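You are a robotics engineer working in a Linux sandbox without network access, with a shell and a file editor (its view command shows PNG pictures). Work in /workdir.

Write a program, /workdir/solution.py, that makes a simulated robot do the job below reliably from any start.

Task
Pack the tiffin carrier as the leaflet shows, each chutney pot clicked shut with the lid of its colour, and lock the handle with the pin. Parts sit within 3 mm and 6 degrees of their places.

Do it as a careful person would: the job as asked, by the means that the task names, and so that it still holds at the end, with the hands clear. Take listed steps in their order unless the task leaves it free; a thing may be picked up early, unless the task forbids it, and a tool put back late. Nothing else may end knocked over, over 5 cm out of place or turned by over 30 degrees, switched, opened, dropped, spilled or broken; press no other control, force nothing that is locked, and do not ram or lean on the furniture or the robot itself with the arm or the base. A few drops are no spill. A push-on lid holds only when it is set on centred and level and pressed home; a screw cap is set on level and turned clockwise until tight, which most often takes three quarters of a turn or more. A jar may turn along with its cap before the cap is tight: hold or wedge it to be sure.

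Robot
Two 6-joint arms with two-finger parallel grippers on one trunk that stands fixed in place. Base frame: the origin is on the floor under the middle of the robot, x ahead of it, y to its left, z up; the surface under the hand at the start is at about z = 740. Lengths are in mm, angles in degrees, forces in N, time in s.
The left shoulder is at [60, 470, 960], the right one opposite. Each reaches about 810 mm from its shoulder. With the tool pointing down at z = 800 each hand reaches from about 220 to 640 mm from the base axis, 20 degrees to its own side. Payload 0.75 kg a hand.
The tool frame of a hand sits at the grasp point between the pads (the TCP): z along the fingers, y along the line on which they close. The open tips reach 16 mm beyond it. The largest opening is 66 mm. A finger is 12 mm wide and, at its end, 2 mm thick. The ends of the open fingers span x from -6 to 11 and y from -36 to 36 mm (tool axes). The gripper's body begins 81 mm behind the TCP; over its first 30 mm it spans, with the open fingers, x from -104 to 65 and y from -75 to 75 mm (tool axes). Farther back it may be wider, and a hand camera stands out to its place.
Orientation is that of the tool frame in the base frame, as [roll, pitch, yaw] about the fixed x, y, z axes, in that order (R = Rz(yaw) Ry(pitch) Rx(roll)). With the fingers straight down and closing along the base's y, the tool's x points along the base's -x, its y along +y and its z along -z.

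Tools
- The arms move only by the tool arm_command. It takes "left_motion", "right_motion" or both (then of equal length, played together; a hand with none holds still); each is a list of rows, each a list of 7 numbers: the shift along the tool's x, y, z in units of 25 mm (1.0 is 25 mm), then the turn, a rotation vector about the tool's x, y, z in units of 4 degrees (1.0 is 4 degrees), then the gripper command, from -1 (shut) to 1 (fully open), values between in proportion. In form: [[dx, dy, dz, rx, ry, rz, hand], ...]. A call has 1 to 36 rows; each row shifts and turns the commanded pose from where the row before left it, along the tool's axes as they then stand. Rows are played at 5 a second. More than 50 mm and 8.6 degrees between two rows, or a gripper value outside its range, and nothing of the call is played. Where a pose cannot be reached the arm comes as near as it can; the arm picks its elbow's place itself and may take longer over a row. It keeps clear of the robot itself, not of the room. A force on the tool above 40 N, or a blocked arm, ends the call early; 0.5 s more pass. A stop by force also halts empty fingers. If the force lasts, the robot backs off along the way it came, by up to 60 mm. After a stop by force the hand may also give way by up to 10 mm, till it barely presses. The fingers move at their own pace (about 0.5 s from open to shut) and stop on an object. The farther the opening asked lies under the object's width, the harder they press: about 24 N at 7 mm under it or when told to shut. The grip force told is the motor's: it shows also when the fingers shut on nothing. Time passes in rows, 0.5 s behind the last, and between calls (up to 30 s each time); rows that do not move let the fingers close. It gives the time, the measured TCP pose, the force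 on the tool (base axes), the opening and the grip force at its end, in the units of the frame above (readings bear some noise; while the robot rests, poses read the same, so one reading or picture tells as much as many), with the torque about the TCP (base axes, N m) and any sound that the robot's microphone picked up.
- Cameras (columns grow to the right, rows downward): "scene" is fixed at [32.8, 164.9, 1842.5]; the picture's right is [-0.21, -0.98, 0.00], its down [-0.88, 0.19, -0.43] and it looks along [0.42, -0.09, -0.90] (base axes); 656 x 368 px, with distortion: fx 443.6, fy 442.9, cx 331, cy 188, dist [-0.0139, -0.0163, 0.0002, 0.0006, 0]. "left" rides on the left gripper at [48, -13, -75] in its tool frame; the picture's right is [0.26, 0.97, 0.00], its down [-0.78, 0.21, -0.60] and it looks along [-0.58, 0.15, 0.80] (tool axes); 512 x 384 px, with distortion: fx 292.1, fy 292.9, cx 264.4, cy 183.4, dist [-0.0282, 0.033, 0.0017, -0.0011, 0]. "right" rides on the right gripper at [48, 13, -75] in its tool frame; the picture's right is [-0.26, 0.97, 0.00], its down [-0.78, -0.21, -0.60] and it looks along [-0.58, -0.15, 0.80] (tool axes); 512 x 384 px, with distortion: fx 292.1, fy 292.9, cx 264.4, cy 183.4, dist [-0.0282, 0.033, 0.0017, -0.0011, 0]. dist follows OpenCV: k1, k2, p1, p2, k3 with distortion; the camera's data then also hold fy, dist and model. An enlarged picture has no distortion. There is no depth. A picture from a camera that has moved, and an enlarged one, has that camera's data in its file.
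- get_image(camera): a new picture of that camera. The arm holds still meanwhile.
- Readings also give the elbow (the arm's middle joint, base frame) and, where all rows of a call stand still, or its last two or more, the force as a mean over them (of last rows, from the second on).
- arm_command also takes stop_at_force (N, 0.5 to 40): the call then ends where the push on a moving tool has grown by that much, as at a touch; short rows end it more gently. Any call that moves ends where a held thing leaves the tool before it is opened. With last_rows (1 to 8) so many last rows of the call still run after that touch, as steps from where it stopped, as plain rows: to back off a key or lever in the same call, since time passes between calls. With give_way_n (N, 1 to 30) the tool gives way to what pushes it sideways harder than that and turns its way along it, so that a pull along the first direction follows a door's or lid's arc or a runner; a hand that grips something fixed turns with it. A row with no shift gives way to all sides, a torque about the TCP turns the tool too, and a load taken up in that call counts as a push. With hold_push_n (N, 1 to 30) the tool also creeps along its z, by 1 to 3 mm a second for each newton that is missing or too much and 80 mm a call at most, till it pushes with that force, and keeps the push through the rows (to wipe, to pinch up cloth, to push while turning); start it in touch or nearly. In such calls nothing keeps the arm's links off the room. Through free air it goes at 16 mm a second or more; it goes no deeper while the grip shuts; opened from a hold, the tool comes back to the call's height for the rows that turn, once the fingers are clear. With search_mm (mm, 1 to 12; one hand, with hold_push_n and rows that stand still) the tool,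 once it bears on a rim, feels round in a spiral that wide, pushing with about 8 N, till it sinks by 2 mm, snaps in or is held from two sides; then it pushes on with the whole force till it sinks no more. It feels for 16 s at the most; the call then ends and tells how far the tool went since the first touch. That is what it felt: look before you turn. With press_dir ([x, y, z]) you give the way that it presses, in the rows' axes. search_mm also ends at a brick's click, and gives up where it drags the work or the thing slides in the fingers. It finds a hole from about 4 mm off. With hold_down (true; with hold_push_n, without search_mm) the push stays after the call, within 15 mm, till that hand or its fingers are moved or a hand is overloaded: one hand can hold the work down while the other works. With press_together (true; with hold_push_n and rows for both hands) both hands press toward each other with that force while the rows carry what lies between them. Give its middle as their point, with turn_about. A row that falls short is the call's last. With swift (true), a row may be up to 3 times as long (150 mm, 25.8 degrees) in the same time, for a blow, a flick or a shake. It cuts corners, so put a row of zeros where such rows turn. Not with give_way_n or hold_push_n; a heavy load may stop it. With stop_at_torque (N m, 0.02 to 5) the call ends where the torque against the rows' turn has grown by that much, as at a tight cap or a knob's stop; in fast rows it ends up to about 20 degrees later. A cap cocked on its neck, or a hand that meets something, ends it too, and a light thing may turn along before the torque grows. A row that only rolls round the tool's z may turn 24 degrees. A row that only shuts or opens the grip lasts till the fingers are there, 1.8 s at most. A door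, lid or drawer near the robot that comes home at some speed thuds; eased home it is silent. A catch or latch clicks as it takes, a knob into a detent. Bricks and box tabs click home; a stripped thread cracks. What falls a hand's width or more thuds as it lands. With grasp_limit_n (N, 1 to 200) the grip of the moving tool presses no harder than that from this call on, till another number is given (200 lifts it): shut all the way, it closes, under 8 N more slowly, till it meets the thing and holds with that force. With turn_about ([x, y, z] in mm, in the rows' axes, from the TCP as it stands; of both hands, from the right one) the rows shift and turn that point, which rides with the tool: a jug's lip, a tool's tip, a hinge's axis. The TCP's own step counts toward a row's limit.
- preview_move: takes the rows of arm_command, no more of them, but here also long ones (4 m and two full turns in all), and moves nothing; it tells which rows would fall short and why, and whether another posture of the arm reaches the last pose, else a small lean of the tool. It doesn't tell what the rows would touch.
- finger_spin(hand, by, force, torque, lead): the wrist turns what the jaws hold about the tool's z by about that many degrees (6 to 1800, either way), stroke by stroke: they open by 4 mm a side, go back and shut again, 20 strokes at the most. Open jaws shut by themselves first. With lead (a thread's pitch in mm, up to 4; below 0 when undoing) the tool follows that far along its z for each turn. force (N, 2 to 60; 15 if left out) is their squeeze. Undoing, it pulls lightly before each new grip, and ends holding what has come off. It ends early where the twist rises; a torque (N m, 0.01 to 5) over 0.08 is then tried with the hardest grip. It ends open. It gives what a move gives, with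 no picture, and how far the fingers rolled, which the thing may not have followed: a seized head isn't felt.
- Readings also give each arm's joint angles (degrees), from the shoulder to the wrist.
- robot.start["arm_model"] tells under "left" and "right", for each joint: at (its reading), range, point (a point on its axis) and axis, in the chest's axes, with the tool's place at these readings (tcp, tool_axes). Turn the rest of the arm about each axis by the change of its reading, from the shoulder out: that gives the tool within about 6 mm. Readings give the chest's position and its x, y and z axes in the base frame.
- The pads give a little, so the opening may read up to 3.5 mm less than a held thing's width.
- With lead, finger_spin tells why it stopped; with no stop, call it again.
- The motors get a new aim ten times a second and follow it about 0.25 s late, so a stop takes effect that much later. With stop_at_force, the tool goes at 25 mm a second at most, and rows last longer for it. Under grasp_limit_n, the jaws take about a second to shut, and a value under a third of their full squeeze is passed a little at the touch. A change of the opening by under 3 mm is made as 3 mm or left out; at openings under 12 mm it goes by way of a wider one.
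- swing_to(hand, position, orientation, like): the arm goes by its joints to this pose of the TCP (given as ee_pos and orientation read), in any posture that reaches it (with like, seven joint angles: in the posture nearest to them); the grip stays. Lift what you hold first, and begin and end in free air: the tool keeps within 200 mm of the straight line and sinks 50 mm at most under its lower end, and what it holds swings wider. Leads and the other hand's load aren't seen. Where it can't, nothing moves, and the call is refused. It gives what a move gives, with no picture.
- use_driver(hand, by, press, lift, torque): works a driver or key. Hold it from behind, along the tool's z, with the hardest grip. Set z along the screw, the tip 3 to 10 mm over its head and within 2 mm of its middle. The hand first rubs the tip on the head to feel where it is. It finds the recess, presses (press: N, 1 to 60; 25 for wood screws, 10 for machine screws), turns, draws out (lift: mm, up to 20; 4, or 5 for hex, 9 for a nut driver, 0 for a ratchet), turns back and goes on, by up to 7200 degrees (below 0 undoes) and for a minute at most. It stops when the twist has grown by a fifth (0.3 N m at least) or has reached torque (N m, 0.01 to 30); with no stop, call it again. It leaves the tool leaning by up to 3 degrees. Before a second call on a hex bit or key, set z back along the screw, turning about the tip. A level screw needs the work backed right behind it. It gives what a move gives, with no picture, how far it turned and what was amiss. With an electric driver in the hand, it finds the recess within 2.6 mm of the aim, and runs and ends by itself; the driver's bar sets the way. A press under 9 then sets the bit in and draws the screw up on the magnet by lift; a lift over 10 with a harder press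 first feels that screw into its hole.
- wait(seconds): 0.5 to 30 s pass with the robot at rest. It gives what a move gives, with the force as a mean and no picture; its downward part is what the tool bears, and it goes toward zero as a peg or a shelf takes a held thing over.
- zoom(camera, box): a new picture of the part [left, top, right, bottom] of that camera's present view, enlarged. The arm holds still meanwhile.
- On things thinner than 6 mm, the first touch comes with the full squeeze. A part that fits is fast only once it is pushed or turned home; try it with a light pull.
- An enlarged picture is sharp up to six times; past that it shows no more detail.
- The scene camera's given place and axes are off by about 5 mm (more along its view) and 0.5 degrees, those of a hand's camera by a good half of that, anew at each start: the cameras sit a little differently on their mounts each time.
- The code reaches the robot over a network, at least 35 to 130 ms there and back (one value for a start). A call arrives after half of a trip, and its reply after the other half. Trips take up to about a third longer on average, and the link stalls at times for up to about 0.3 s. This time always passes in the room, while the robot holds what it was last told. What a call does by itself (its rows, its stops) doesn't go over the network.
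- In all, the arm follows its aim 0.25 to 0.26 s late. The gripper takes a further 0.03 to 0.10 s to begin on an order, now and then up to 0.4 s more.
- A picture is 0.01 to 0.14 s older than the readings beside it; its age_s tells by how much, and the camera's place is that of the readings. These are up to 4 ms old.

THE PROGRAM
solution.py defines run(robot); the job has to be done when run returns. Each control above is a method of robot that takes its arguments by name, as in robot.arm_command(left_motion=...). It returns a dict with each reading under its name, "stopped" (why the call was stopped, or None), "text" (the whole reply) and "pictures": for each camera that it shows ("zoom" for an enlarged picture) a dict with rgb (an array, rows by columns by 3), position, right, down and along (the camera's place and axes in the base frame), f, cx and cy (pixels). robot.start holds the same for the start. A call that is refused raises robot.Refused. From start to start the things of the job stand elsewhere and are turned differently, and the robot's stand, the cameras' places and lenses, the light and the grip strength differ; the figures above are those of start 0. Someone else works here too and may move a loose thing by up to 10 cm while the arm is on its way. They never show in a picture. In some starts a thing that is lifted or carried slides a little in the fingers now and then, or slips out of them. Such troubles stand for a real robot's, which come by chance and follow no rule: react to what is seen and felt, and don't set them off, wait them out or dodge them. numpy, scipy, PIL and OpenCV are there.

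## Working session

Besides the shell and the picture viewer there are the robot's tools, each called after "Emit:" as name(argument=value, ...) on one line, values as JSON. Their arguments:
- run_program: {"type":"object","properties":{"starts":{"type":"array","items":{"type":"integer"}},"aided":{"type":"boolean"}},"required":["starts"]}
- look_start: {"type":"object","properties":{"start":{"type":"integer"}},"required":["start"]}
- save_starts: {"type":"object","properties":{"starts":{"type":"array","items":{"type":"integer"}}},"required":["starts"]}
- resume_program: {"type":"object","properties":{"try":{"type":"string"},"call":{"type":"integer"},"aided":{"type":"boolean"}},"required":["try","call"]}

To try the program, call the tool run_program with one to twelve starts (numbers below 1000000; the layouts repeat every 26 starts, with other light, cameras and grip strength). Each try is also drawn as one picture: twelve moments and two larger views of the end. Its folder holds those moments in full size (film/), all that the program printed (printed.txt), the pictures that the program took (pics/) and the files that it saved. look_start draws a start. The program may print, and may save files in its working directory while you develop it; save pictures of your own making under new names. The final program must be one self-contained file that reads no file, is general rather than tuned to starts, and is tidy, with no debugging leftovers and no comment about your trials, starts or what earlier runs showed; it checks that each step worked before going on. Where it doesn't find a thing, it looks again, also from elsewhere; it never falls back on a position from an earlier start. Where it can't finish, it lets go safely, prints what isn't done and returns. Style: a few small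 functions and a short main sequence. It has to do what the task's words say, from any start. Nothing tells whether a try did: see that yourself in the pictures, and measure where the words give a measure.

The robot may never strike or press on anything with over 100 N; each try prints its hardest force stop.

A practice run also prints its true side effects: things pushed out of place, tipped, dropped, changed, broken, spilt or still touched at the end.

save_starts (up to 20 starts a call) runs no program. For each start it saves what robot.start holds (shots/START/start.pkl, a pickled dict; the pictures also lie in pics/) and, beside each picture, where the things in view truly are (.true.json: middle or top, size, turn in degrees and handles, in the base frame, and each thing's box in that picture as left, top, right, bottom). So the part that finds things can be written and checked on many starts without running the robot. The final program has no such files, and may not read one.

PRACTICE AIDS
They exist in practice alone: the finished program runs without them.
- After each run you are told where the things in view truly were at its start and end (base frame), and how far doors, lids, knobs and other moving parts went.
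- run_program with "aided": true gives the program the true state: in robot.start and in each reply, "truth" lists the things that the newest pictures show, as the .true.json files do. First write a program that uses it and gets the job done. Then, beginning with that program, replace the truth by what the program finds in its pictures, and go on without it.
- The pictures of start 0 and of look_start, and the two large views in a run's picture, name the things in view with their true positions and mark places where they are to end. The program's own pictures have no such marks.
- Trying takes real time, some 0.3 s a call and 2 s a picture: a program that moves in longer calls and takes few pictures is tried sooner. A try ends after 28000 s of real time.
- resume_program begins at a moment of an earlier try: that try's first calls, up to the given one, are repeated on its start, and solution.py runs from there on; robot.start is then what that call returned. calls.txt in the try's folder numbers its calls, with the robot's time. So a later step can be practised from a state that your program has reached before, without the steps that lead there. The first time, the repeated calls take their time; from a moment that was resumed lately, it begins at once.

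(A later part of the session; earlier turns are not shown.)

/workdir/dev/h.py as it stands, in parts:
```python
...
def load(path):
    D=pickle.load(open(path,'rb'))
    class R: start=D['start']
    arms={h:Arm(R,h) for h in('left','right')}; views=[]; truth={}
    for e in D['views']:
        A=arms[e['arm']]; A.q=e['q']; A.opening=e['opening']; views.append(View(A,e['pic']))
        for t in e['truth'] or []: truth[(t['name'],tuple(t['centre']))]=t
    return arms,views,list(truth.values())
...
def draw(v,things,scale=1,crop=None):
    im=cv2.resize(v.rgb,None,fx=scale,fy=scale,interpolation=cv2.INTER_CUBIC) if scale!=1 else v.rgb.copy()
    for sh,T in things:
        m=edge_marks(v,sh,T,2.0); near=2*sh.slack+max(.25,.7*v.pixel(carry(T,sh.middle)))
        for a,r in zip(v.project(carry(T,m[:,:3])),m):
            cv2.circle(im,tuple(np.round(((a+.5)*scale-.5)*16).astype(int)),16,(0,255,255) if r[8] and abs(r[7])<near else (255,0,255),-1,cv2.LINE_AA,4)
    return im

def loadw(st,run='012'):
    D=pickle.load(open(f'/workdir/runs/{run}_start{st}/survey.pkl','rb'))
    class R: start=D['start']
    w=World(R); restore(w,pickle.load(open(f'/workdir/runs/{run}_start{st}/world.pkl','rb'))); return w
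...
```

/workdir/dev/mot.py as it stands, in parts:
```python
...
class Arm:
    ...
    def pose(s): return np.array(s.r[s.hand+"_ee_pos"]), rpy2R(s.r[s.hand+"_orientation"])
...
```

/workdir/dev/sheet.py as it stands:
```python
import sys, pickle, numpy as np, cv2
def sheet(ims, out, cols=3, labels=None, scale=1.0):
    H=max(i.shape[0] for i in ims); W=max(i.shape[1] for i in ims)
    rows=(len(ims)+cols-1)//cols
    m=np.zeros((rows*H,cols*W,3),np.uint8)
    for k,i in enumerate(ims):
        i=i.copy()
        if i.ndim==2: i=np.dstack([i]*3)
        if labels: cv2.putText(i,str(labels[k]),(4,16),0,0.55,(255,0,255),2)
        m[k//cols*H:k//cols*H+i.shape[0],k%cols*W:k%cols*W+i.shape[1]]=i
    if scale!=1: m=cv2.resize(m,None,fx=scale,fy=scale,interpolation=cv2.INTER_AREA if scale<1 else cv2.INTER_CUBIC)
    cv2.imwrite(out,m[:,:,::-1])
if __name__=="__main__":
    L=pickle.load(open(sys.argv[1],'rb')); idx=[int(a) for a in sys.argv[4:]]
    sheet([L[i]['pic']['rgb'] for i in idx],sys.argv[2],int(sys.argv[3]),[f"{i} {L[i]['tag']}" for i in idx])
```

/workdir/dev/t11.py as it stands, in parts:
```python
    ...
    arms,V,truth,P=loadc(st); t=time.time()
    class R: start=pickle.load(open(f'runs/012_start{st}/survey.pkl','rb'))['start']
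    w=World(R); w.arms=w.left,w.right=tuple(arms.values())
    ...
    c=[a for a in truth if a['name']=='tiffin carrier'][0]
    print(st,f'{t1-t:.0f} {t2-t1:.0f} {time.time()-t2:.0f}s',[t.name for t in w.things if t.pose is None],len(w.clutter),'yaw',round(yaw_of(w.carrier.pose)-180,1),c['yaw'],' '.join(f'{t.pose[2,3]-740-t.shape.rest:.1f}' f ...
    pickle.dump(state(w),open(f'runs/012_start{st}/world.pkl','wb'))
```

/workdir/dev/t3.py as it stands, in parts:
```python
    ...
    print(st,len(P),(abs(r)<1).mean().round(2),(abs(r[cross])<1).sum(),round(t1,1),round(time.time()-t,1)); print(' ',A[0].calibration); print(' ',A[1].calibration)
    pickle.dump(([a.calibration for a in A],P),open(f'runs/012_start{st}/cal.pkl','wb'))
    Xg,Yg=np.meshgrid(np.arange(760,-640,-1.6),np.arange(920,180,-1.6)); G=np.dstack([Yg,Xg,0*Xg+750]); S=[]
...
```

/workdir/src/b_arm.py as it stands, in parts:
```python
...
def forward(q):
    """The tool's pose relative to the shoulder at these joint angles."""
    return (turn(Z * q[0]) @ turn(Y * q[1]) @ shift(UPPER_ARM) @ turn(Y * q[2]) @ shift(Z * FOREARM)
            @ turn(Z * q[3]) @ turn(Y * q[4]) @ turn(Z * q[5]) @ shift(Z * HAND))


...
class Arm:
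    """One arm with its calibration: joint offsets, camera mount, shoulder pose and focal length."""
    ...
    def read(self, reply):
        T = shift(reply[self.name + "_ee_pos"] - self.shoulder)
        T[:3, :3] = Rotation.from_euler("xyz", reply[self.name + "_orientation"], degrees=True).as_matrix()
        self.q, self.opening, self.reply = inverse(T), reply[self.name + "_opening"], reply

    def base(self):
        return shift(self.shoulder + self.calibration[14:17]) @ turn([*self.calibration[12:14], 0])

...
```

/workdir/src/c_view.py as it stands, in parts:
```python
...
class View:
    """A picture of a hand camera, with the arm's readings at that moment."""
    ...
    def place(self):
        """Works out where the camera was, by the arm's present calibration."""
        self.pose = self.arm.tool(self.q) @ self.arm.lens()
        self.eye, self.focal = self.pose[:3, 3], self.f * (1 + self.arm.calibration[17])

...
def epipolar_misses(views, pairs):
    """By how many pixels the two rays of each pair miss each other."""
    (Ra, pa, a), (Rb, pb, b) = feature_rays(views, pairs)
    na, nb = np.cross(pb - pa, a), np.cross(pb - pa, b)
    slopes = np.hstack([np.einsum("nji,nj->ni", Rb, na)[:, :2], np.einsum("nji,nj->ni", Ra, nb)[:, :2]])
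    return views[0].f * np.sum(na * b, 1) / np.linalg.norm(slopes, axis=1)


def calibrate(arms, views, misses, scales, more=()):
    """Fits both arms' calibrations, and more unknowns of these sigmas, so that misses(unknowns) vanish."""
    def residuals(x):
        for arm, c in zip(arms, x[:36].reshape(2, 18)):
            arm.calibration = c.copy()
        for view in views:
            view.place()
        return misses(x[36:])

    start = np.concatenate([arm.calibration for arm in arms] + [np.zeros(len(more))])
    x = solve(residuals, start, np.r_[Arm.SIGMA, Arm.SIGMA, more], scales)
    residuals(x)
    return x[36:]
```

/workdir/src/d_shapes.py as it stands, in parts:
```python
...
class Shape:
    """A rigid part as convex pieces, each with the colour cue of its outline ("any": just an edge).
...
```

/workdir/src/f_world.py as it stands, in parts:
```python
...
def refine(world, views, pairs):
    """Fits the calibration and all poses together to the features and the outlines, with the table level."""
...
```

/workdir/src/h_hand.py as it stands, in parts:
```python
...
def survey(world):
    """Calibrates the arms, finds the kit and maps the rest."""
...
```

Emit:
run_program(starts=[1,8], aided=true)

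```text
start 1: the program ran to its end; ended at 535 s after 221 calls; force stops 1, the hardest at 40 N; side effects: none; picture: runs/013_start1/film.png
truly, at the start (base frame, mm): tiffin carrier middle [511.0, 193.0, 827.0], turned -91.0 degrees; ribbed tin middle [360.0, 360.0, 764.0], turned -90.0 degrees; three well tin middle [321.0, 533.0, 764.0], turned -87.0 degrees; quartered tin middle [502.0, 552.0, 764.0], turned 45.0 degrees; cheela roll middle [468.0, -18.0, 753.0], turned 96.0 degrees; cheela roll middle [478.0, -97.0, 761.0], turned 22.0 degrees; cheela roll middle [316.0, -201.0, 761.0], turned -162.0 degrees; laddoo middle [393.0, -281.0, 756.0], turned 45.0 degrees; laddoo middle [410.0, -210.0, 764.0], turned -90.0 degrees; laddoo middle [505.0, -210.0, 764.0], turned -90.0 degrees; laddoo middle [406.0, 20.0, 756.0], turned -180.0 degrees; green chutney pot middle [305.0, 29.0, 753.0], turned 36.0 degrees; red chutney pot middle [579.0, -97.0, 753.0], turned 2.0 degrees; green chutney pot middle [388.0, -33.0, 753.0], turned -89.0 degrees; tiffin lid middle [511.0, 349.0, 749.0], turned -87.0 degrees; carrying handle middle [371.0, 154.0, 786.0], turned -101.0 degrees
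truly, at the end (base frame, mm): tiffin carrier middle [510.0, 191.0, 827.0], turned -90.0 degrees; ribbed tin middle [511.0, 190.0, 770.0], turned -90.0 degrees; three well tin middle [321.0, 533.0, 764.0], turned -87.0 degrees; quartered tin middle [502.0, 552.0, 764.0], turned 45.0 degrees; cheela roll middle [468.0, -18.0, 753.0], turned 96.0 degrees; cheela roll middle [481.0, 191.0, 763.0], turned 90.0 degrees; cheela roll middle [290.0, -24.0, 753.0], turned -60.0 degrees; laddoo middle [393.0, -281.0, 756.0], turned 45.0 degrees; laddoo middle [410.0, -210.0, 764.0], turned -90.0 degrees; laddoo middle [505.0, -210.0, 764.0], turned -90.0 degrees; laddoo middle [411.0, 17.0, 756.0], turned -179.0 degrees; green chutney pot middle [305.0, 29.0, 753.0], turned 36.0 degrees; red chutney pot middle [579.0, -97.0, 753.0], turned 2.0 degrees; green chutney pot middle [388.0, -33.0, 753.0], turned -89.0 degrees; tiffin lid middle [511.0, 349.0, 749.0], turned -87.0 degrees; carrying handle middle [371.0, 154.0, 786.0], turned -101.0 degrees
calls 221 real 399 cpu 46

start 8: the program ran to its end; ended at 179 s after 85 calls; force stops 0; side effects: none; picture: runs/013_start8/film.png
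truly, at the start (base frame, mm): tiffin carrier middle [479.0, 241.0, 827.0], turned -94.0 degrees; ribbed tin middle [356.0, 415.0, 764.0], turned -87.0 degrees; three well tin middle [362.0, 628.0, 764.0], turned -91.0 degrees; quartered tin middle [549.0, 579.0, 764.0], turned 91.0 degrees; cheela roll middle [362.0, -251.0, 753.0], turned 36.0 degrees; cheela roll middle [403.0, -145.0, 761.0], turned -170.0 degrees; cheela roll middle [469.0, -82.0, 761.0], turned 19.0 degrees; laddoo middle [305.0, -165.0, 764.0], turned -91.0 degrees; laddoo middle [529.0, 16.0, 756.0], turned 174.0 degrees; laddoo middle [475.0, -169.0, 764.0], turned -91.0 degrees; laddoo middle [458.0, 26.0, 756.0], turned 111.0 degrees; green chutney pot middle [394.0, 21.0, 753.0], turned -89.0 degrees; red chutney pot middle [340.0, 63.0, 753.0], turned -104.0 degrees; green chutney pot middle [273.0, 26.0, 753.0], turned -32.0 degrees; tiffin lid middle [518.0, 402.0, 749.0], turned -90.0 degrees; carrying handle middle [344.0, 216.0, 786.0], turned -87.0 degrees
truly, at the end (base frame, mm): tiffin carrier middle [479.0, 241.0, 827.0], turned -94.0 degrees; ribbed tin middle [489.0, 245.0, 798.0], turned -92.0 degrees; three well tin middle [362.0, 628.0, 764.0], turned -91.0 degrees; quartered tin middle [549.0, 579.0, 764.0], turned 91.0 degrees; cheela roll middle [362.0, -251.0, 753.0], turned 36.0 degrees; cheela roll middle [403.0, -145.0, 761.0], turned -170.0 degrees; cheela roll middle [469.0, -82.0, 761.0], turned 19.0 degrees; laddoo middle [305.0, -165.0, 764.0], turned -91.0 degrees; laddoo middle [529.0, 16.0, 756.0], turned 174.0 degrees; laddoo middle [475.0, -169.0, 764.0], turned -91.0 degrees; laddoo middle [458.0, 26.0, 756.0], turned 111.0 degrees; green chutney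 pot middle [394.0, 21.0, 753.0], turned -89.0 degrees; red chutney pot middle [340.0, 63.0, 753.0], turned -104.0 degrees; green chutney pot middle [273.0, 26.0, 753.0], turned -32.0 degrees; tiffin lid middle [518.0, 402.0, 749.0], turned -90.0 degrees; carrying handle middle [344.0, 216.0, 786.0], turned -87.0 degrees
calls 85 real 127 cpu 29
```

```bash
cd /workdir; cat runs/013_start8/notes.txt; echo; cat runs/013_start1/notes.txt | cut -c1-130
cat > dev/v.py <<'E'
# usage: v.py run_dir cols scale fit#...   draws logged fits
exec(open('/workdir/dev/h.py').read())
def mkview(d):
    v=View.__new__(View); v.__dict__.update(d); v.clear=d['clear'].astype(np.float32); v.smooth=cv2.GaussianBlur(v.rgb.astype(np.float32),(0,0),0.7); return v
def mkshape(f): return Shape(f['name'],f['pieces'],slack=f['slack'])
def logs(run): return pickle.load(open(f'/workdir/runs/{run}/log.pkl','rb'))
if __name__=='__main__':
    L=logs(sys.argv[1]); ims=[]; sc=float(sys.argv[3])
    for k in sys.argv[4:]:
        f=L['fits'][int(k)]; ims.append(draw(mkview(f['views'][-1]),[(mkshape(f),f['T'])],sc))
    sheet(ims,'/workdir/tmp/a.png',int(sys.argv[2]),labels=sys.argv[4:])
E
```

```text
[69] checkpoint survey t 120.50
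[69] PLAN ribbed tin left 0.05 [-0.  0.] 0.00 [480.3 244.1 744.5]
[72]   fit#0 ribbed tin  0.78 [-1.4 -0.2  3.1] [ 0.   0.  -1.4]
[75]   fit#1 ribbed tin  0.88 [ 0.1  0.7 -0. ] [0.  0.  0.7]
[77]   jaws 0.00 -> 2.70 F 32.90 miss [ 0.7 -0.8  0.1] [ 0.7 -0.7  0. ]
[79]   fit#2 ribbed tin hand 0.88 [ 0.1 -0.9  0.7] [-2.5 -0.5 -0. ]
[82]   fit#3 ribbed tin hand 1.00 [-0.  -0.2  0. ] [-0.5  0.3  0.1]
[82]   fit#4 carrier  1.00 [-0.5 -0.6  0. ] [0. 0. 0.]
[85] TROUBLE the left arm stopped: stopped in row 4 (left hand): the held thing left the tool; the commanded pose is now the measured one

[69] checkpoint survey t 123.60
[69] PLAN ribbed tin left 0.05 [-0.  0.] 0.00 [513.3 187.7 744.6]
[72]   fit#0 ribbed tin  0.67 [-1.6  1.1  2.5] [ 0.  0. -1.]
[76]   fit#1 ribbed tin  1.00 [ 0.1  0.3 -0.4] [ 0.   0.  -0.6]
[78]   jaws 0.00 -> 2.40 F 32.90 miss [-0.1 -0.1  0.9] [ 0.1 -0.2  0.8]
[80]   fit#2 ribbed tin hand 0.94 [-0.2 -0.7  0.2] [-2.2 -0.9  0.2]
[83]   fit#3 ribbed tin hand 0.83 [-0.  -0.  -0.1] [-0.1 -0.   0.1]
[83]   fit#4 carrier  1.00 [ 0.  -0.6  0. ] [0.  0.  0.2]
[89]   fit#5 ribbed tin hand 0.89 [ 0.  0. -0.] [ 0.1 -0.   0. ]
[89]   fit#6 carrier  1.00 [-0.2  0.1 -0. ] [ 0.   0.  -0.2]
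[95]   jaws 12.00 -> 12.60 F 0.00 miss [-0.9  1.5 -5.2] [-0.9  1.4 -5.2]
[99]   jaws 66.00 -> 65.70 F 0.10 miss [ 1.1 -0.2  5.9] [0.5 0.2 4.6]
[100]   fit#7 ribbed tin  0.70 [-1.   0.1  1.5] [ 0. -0. -0.]
[100] DONE ribbed tin [-1.4 -0.2  5.6] keys []
[101] checkpoint ribbed tin t 227.80
[101] PLAN cheela roll right 0.10 [-0.   7.9] 1 [362.   16.  752.6]
[105]   fit#8 cheela roll  1.00 [ 0.7  0.7 -0.4] [ 0.  -0.3 -0.2]
[111]   fit#9 cheela roll  1.00 [ 0.2 -0.2 -0.1] [-0.  -0.   0.1]
[113]   jaws 0.00 -> 21.60 F 1.80 miss [ 0.7 -0.2 -0.9] [ 0.8 -0.   0.2]
[115]   fit#10 cheela roll hand 0.79 [-0.8  0.1  0.7] [ 0.   1.8 -1.8]
[118]   fit#11 cheela roll hand 0.77 [-0.1  0.1  0.2] [ 0.1 -0.4 -0.3]
[122]   fit#12 cheela roll hand 0.62 [ 0.  -0.5 -0.4] [-0.1 -2.3  0.5]
[130]   jaws 29.00 -> 29.10 F 0.00 miss [-0.3 -1.1 -4.5] [-0.4 -1.3 -3.7]
[133]   jaws 66.00 -> 66.00 F 0.10 miss [2.3 2.  9.5] [2.4 1.7 9.1]
[134]   fit#13 cheela roll  0.90 [-1.1  0.8 -1.2] [-0.  -0.  -1.1]
[134] DONE cheela roll [-174.1  114.8   -5.1] keys []
[135] checkpoint cheela roll t 313.40
[135] PLAN cheela roll left 1.17 [7.9 0. ] 14.00 [482.1 188.3 760.2]
[139]   fit#14 cheela roll  0.97 [-0.3 -0.8 -0.5] [-0.   0.  -0.2]
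[147]   fit#15 cheela roll  0.97 [-0.1 -0.2  0. ] [-0.  -0.2  0.1]
[149]   jaws 0.00 -> 21.00 F 9.20 miss [-1.   0.7 -1.3] [-1.   1.4 -1.6]
[151]   fit#16 cheela roll hand 0.68 [-1.1 -0.5  0.2] [-0.1  3.1  1.4]
[154]   fit#17 cheela roll hand 0.70 [-0.1 -0.3 -0.2] [0.1 0.7 0.4]
[154]   fit#18 stack  0.70 [ 0.3 -1.1 -0. ] [0.  0.  0.4]
[163]   fit#19 cheela roll hand 0.76 [-0.1  0.1 -0. ] [0.1 0.2 0.3]
[163]   fit#20 stack  0.88 [ 1.2 -0.5 -0.3] [ 0.   0.  -0.4]
[167]   jaws 29.00 -> 28.80 F 0.10 miss [-0.3  0.  -1.4] [-0.1  0.8 -1.5]
[173]   jaws 66.00 -> 66.00 F 0.10 miss [ 0.8 -0.1 10.7] [ 1.2 -0.4 10.2]
[174]   fit#21 cheela roll  1.00 [ 0.3  1.6 -0.2] [-0.  -0.4  1.4]
[174] DONE cheela roll [ 0.7 -0.3  1.4] keys []
[175] checkpoint cheela roll t 421.30
[175] PLAN cheela roll right 0.08 [9.9 0. ] 1 [290.  -26.  752.6]
[179]   fit#22 cheela roll  0.99 [ 0.4  0.  -0.5] [ 0.   1.3 -0.5]
[183]   fit#23 cheela roll  0.99 [ 0.   0.3 -0.1] [ 0.   1.3 -0.1]
[185]   jaws 0.00 -> 21.90 F 4.50 miss [1.3 0.4 0.3] [-0.4  0.3  0.6]
[187]   fit#24 cheela roll hand 0.75 [-0.6  1.   1. ] [ 0.2 -0.5  0.3]
[190]   fit#25 cheela roll hand 0.76 [-0.2 -0.   0.4] [ 0.  -0.4 -0.1]
[193]   fit#26 cheela roll hand 0.77 [-0.1 -0.   0.1] [ 0.   0.2 -0.1]
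[197]   jaws 29.00 -> 29.10 F 0.00 miss [-0.7 -1.2 -2.9] [-0.7 -1.3 -3. ]
[200]   jaws 66.00 -> 66.00 F 0.20 miss [1.  2.8 9.4] [0.9 3.  9. ]
[201]   fit#27 cheela roll  0.98 [ 0.  -1.4 -0.6] [-0.   0.6 -1. ]
[201] DONE cheela roll [-219.4  247.3   -4.8] keys []
[202] checkpoint cheela roll t 484.10
[202] PLAN cheela roll left 1.01 [-6.9 28.5] 21.50 [545.6 184.5 759.8]
[206]   fit#28 cheela roll  1.00 [ 0.1  0.4 -0.1] [-0.  -0.   0.4]
[219]   fit#29 cheela roll  1.00 [ 0.6 -0.4  0.1] [-0.   0.1 -0.1]
[221] TROUBLE the left arm stopped: stopped in row 7 (left hand): the force on the tool passed its limit at 40 N (the readings are
```

```bash
cd /workdir; ls runs/013_start8/film | head -20 | tr '\n' ' '; python3 dev/v.py 013_start1 3 0.85 0 1 2 5 6 19 20 21 29; cp tmp/a.png tmp/b.png; python3 - <<'E'
import cv2,sys; sys.path.insert(0,'/workdir/dev')
from sheet import sheet
ims=[]
for r in ('013_start8','013_start1'):
    im=cv2.imread(f'/workdir/runs/{r}/film.png'); print(im.shape); h=im.shape[0]; ims.append(im[int(h*0.58):,:,::-1])
sheet(ims,'/workdir/tmp/a.png',1,scale=1300/ims[0].shape[1])
E
```

```text
00_0s.png 01_12s.png 02_27s.png 03_39s.png 04_51s.png 05_63s.png 06_77s.png 07_90s.png 08_103s.png 09_120s.png 10_161s.png 11_179s.png (1000, 1280, 3)
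(1000, 1280, 3)
```

View /workdir/tmp/a.png

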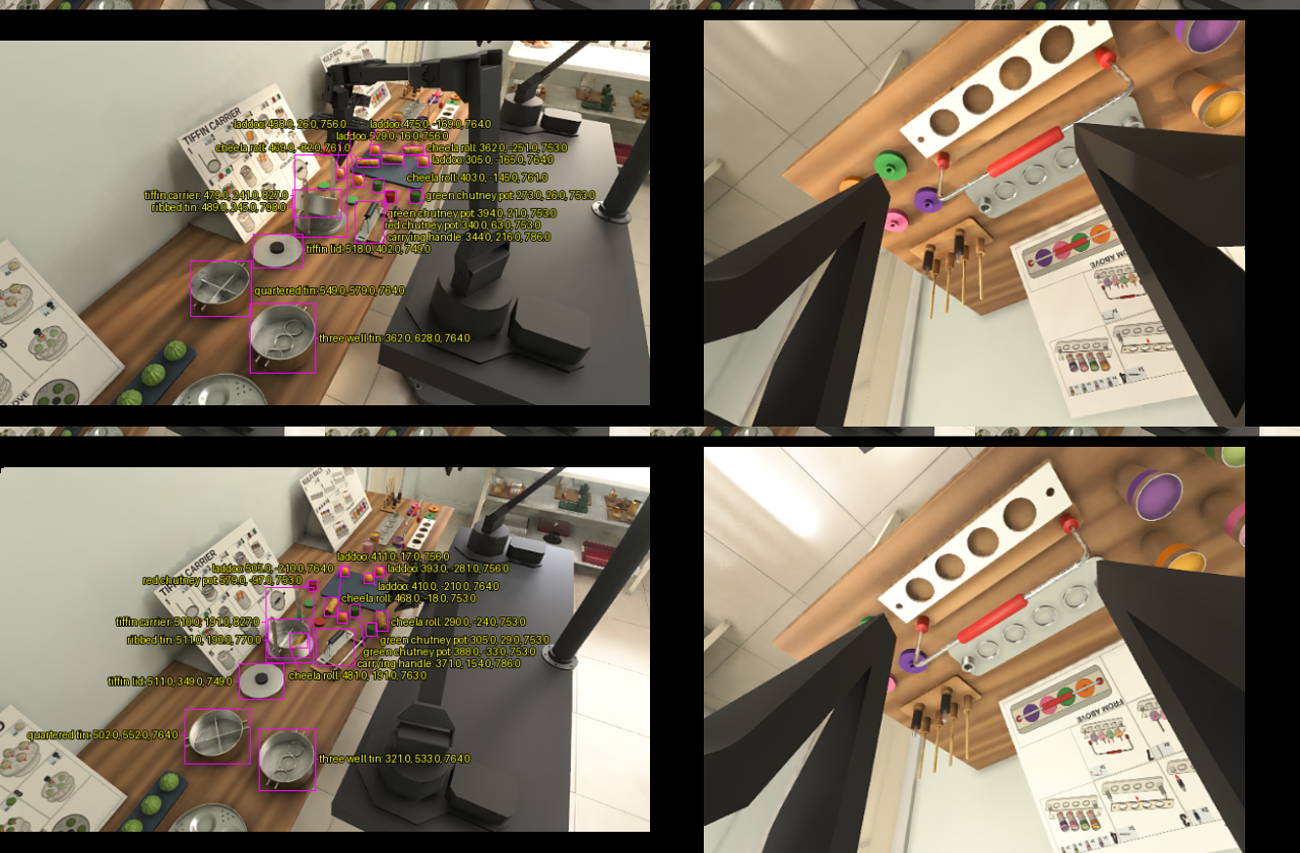

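View /workdir/tmp/b.png

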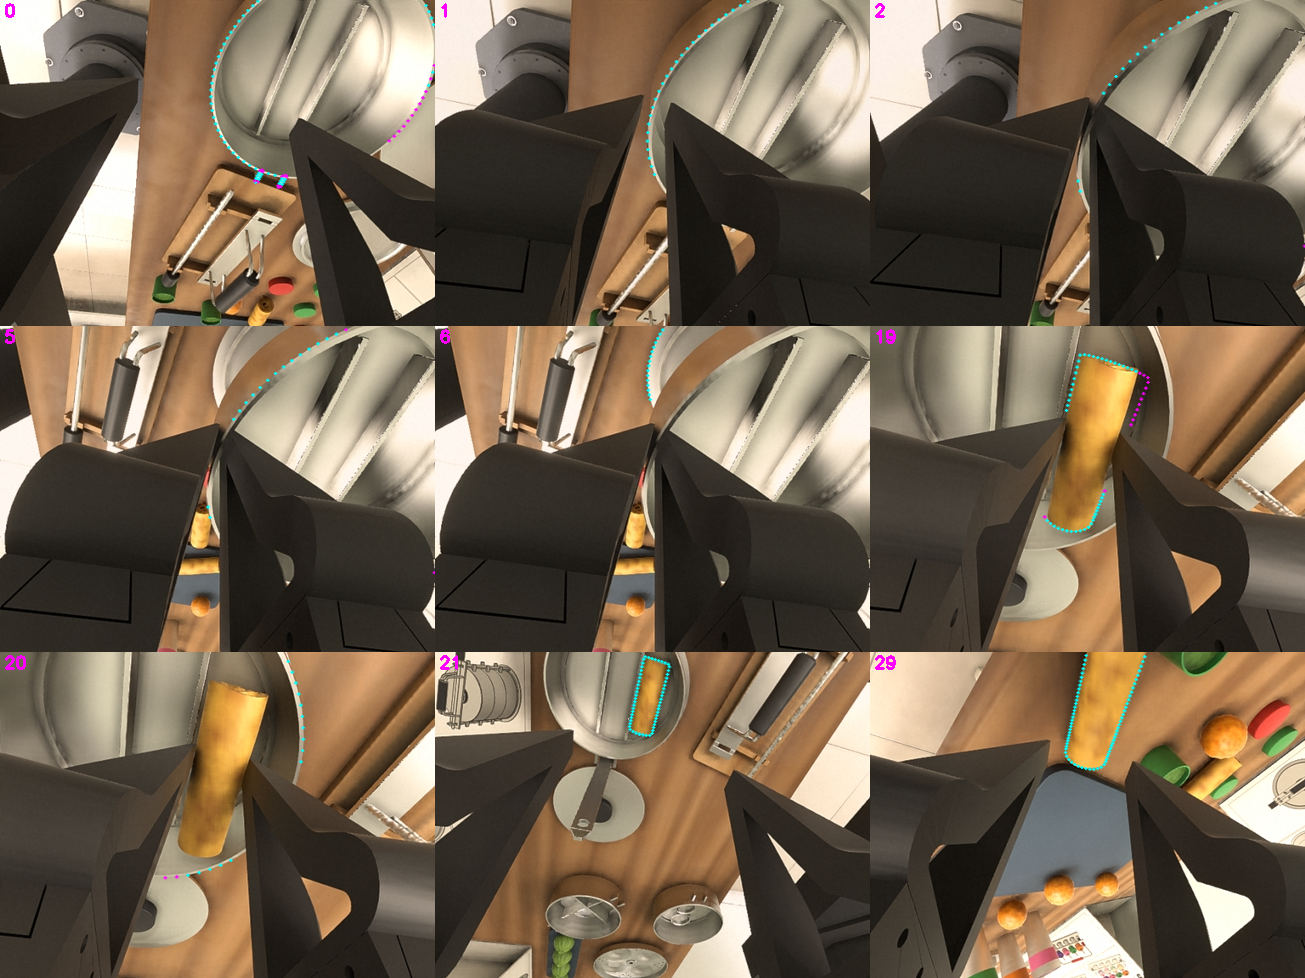

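```bash
cd /workdir; tail -4 runs/013_start8/calls.txt | cut -c1-200; python3 - <<'E'
exec(open('/workdir/dev/h.py').read())
for r,a in (('013_start8',79),('013_start1',203)):
    L=pickle.load(open(f'runs/{r}/log.pkl','rb'))
    for m in L['moves']:
        if m['n']>=a: print(m['n'],m['rows'],'q',m['q'].round(0),'err',(m['wish']-m['q']).round(1),'bias',m['bias'].round(1),'F',np.round(m['force']))
ims=[cv2.imread(f'runs/013_start8/film/11_179s.png')[:,:,::-1],cv2.imread(sorted(glob.glob('runs/013_start1/film/*'))[-1])[:,:,::-1]]
print(ims[0].shape); sheet(ims,'tmp/a.png',2)
E
```

```text
82 173.2 s zoom
83 176.6 s arm_command
84 178.3 s arm_command
85 179.1 s swing_to
80 15 q [-31.  15.  86.  -2.  81.  64.] err [-0.1  0.8  0.3  0.  -0.1 -0.1] bias [0. 0. 0. 0. 0. 0.] F [0. 0. 2.]
83 13 q [-31.  16.  86.  -3.  81.  64.] err [-0.1  0.   0.1 -0.  -0.3  0.2] bias [0. 0. 0. 0. 0. 0.] F [-4.  2. -3.]
85 17 q [-31.  17.  89.  -3.  76.  64.] err [-0.   0.1 -0.2  0.  -0.  -0. ] bias [0. 0. 0. 0. 0. 0.] F [ 1. -2. -1.]
203 26 q [-20. -35. 120.  -0.  90.  -0.] err [ 0.  -0.3  0.3  0.1  0.4  0.4] bias [-0.   0.   0.1 -0.  -0.2 -0. ] F [ 4. -1.  2.]
204 26 q [-79.  49.  64.  33.  73. -30.] err [-0.2  0.5  0.1  0.5 -0.4 -0.4] bias [-0.   0.2  0.1 -0.1 -0.  -0.2] F [-2. 11.  2.]
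207 15 q [-78.  50.  65.  33.  71. -31.] err [ 0.5  1.3 -0.1  0.7 -0.3  0.2] bias [-0.   0.2  0.1 -0.1 -0.  -0.2] F [-0.  2.  2.]
208 13 q [-78.  50.  65.  33.  71. -31.] err [ 0.5  1.2 -0.   0.8 -0.4  0.2] bias [ 0.3  1.2  0.   0.5 -0.3  0. ] F [-1.  2.  2.]
209 13 q [-78.  50.  65.  33.  71. -31.] err [ 0.4  1.2 -0.   0.8 -0.4  0.2] bias [ 0.7  2.2  0.   1.1 -0.6  0.2] F [-2.  2.  3.]
210 13 q [-78.  50.  65.  33.  71. -31.] err [ 0.5  1.1 -0.   0.7 -0.3  0.3] bias [ 1.   2.5 -0.   1.7 -0.9  0.3] F [ 0. -3.  3.]
211 13 q [-78.  51.  65.  34.  71. -31.] err [ 0.5  0.9  0.1 -0.   0.1 -0.5] bias [ 1.4  2.5 -0.   2.3 -1.1  0.5] F [-1.  0.  4.]
212 13 q [-78.  51.  65.  34.  71. -31.] err [ 0.4  0.9  0.   0.1  0.1 -0.3] bias [ 1.8  2.5  0.   2.3 -1.1  0.1] F [-1. -6.  4.]
213 14 q [-78.  51.  65.  34.  69. -29.] err [ 1.4  2.5  0.1  0.4 -0.2 -2.3] bias [ 2.2  2.5  0.   2.3 -1.  -0.1] F [-6.  6. 18.]
214 13 q [-78.  51.  65.  34.  69. -30.] err [ 1.4  2.6 -0.   0.3 -0.  -1.5] bias [ 2.5  2.5  0.1  2.5 -1.2 -2. ] F [-7.  4. 20.]
215 13 q [-78.  51.  65.  34.  69. -30.] err [ 1.3  2.6 -0.   0.3 -0.  -0.9] bias [ 2.5  2.5  0.1  2.5 -1.2 -2.5] F [-7.  6. 20.]
216 13 q [-78.  51.  65.  34.  69. -31.] err [ 1.3  2.6 -0.1  0.3 -0.1 -0.3] bias [ 2.5  2.5  0.1  2.5 -1.2 -2.5] F [-6.  7. 21.]
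217 13 q [-78.  51.  65.  34.  69. -31.] err [ 1.3  2.5  0.2  0.2  0.  -0.5] bias [ 2.5  2.5 -0.   2.5 -1.2 -2.5] F [-8. 11. 20.]
218 13 q [-78.  51.  65.  34.  69. -31.] err [ 1.2  2.6 -0.   0.3  0.1 -0.1] bias [ 2.5  2.5  0.1  2.5 -1.2 -2.5] F [-9. 13. 19.]
221 17 q [-78.  51.  65.  34.  68. -29.] err [-0.   0.   0.1  0.3 -0.1 -0.2] bias [ 2.5  2.5  0.1  2.5 -1.2 -2.5] F [-0.  2.  1.]
(400, 640, 3)
```

View /workdir/tmp/a.png

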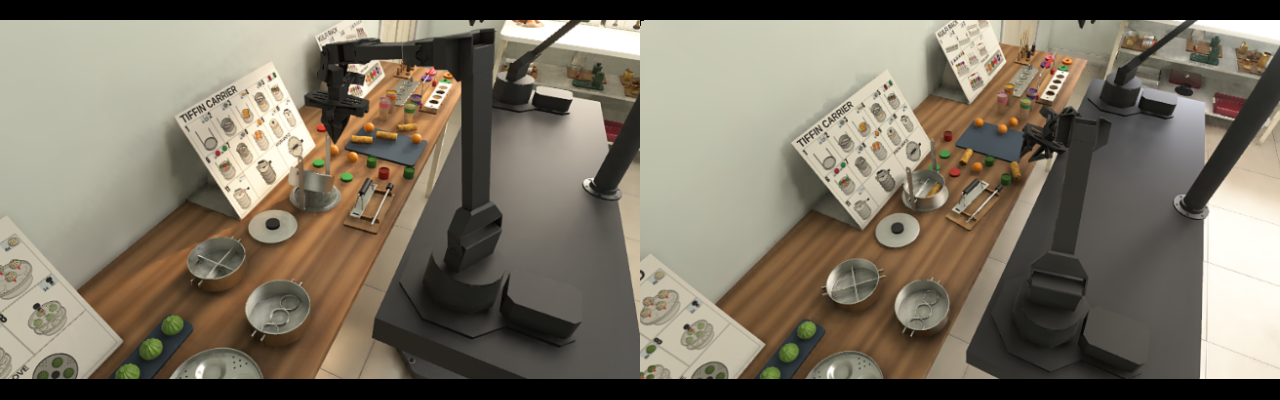

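```bash
cd /workdir; cat > dev/t14.py <<'E'
exec(open('/workdir/dev/h.py').read())
def torques(q):
    a,b,c,d=np.radians([q[1],q[1]+q[2],q[3],q[4]])
    elbow=0.05955*np.cos(a)+0.3*np.sin(a); fore=0.3*np.sin(b); hand=0.1*(np.sin(b)*np.cos(d)+np.cos(b)*np.cos(c)*np.sin(d))
    return np.array([0,2.0*elbow+1.15*fore+0.7*hand,1.15*fore+0.7*hand,-0.07*np.sin(b)*np.sin(c)*np.sin(d),0.07*(np.sin(b)*np.cos(c)*np.cos(d)+np.cos(b)*np.sin(d)),0])*9.81
if __name__=='__main__':
  Arm.SIGMA=np.r_[Arm.SIGMA,.15,.3,1,1]
  Arm.tool=lambda s,q=None: s.base()@forward((lambda q:q+s.calibration[:6]+np.r_[0,s.calibration[18:22],0]*torques(q))(s.q if q is None else q))
  import re
  src=open('/workdir/src/c_view.py').read(); exec(src[src.index('def calibrate'):].replace('36','44').replace('2, 18','2, 22'))
  for st in map(int,sys.argv[1:]):
    D=pickle.load(open(f'runs/012_start{st}/survey.pkl','rb')); arms,V,truth=load(f'runs/012_start{st}/survey.pkl'); P=pickle.load(open(f'runs/012_start{st}/cal.pkl','rb'))[1]; w=loadw(st)
    for a,b in zip(arms.values(),w.arms): a.calibration=np.r_[b.calibration,0,0,0,0]
    w.arms=tuple(arms.values())
    for v in V: v.place()
    r0=epipolar_misses(V,P); refine(w,V,P); r=epipolar_misses(V,P)
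    print(st,'med',np.median(abs(r0)).round(3),np.median(abs(r)).round(3),[a.calibration[18:].round(3).tolist() for a in w.arms],' '.join(f'{t.pose[2,3]-740-t.shape.rest:.1f}' for t in w.things[4:]))
E
export OMP_NUM_THREADS=1; (python3 dev/t14.py 0 1 2 4 > tmp/o1 2>&1 & python3 dev/t14.py 8 5 10 11 > tmp/o2 2>&1; wait; cat tmp/o1 tmp/o2)
python3 - <<'E'
exec(open('/workdir/dev/h.py').read())
import json
c=json.load(open('start0/pics/000_scene.json')); R=np.array([c['right'],c['down'],c['along']]).T; p=np.array(c['position'])
for z in (800,833,850):
  print(z,[ (p+(R@[(u-331)/443.6,(v-188)/443,1])*(z-p[2])/(R@[(u-331)/443.6,(v-188)/443,1])[2]).round().tolist() for u,v in ((200,335),(400,293),(575,258))])
E
```

```text
0 med 0.6 0.582 [[0.043, 0.074, 0.173, 0.241], [0.034, 0.009, -0.011, 0.058]] 0.4 0.7 0.7 8.7 8.6 9.3 1.3 9.3 0.9 1.7 0.5 0.5 0.5 0.4 0.7 0.7
1 med 0.627 0.621 [[0.035, -0.004, 0.05, -0.04], [0.01, 0.041, 0.002, -0.229]] 0.3 1.0 0.7 9.0 2.2 9.1 1.5 10.2 10.4 1.6 -0.4 0.2 0.4 -0.3 0.2 1.0
2 med 0.601 0.588 [[0.016, -0.029, -0.093, 0.098], [0.052, -0.039, -0.163, -0.027]] 0.1 0.5 0.5 1.0 8.7 0.6 8.2 9.4 1.6 6.3 0.4 0.5 0.5 0.0 0.7 0.5
4 med 0.519 0.516 [[0.057, 0.017, 0.011, 0.062], [-0.008, -0.042, 0.051, -0.056]] 0.1 0.3 0.2 10.2 9.8 2.1 9.9 9.9 2.1 2.0 0.7 0.7 1.4 1.2 0.6 0.8
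8 med 0.399 0.393 [[0.028, 0.014, -0.035, -0.006], [0.031, -0.025, 0.022, 0.076]] 0.1 0.5 0.4 0.3 9.4 8.7 1.2 9.5 9.3 -0.3 -0.0 0.9 -0.3 0.6 -0.1 -0.2
5 med 0.47 0.468 [[0.013, 0.018, 0.07, -0.024], [-0.004, -0.066, 0.01, 0.034]] 0.5 0.8 1.1 1.6 0.7 9.3 1.6 10.5 6.3 1.5 1.0 1.2 0.1 0.7 0.4 2.2
10 med 0.604 0.597 [[0.029, 0.15, 0.108, -0.07], [0.025, -0.017, -0.005, 0.077]] 0.1 1.2 0.8 9.6 1.1 9.2 1.7 9.9 1.5 1.6 0.7 0.8 1.0 0.8 0.7 1.8
11 med 0.667 0.637 [[0.05, 0.107, 0.111, -0.176], [0.049, -0.134, -0.169, 0.148]] 0.2 0.6 0.2 1.0 1.8 1.6 9.2 9.6 9.8 10.1 0.2 -0.1 -0.4 0.8 0.7 0.6
800 [[219.0, 426.0, 800.0], [217.0, -39.0, 800.0], [210.0, -476.0, 800.0]]
833 [[213.0, 418.0, 833.0], [211.0, -33.0, 833.0], [205.0, -456.0, 833.0]]
850 [[210.0, 414.0, 850.0], [208.0, -29.0, 850.0], [202.0, -446.0, 850.0]]
```

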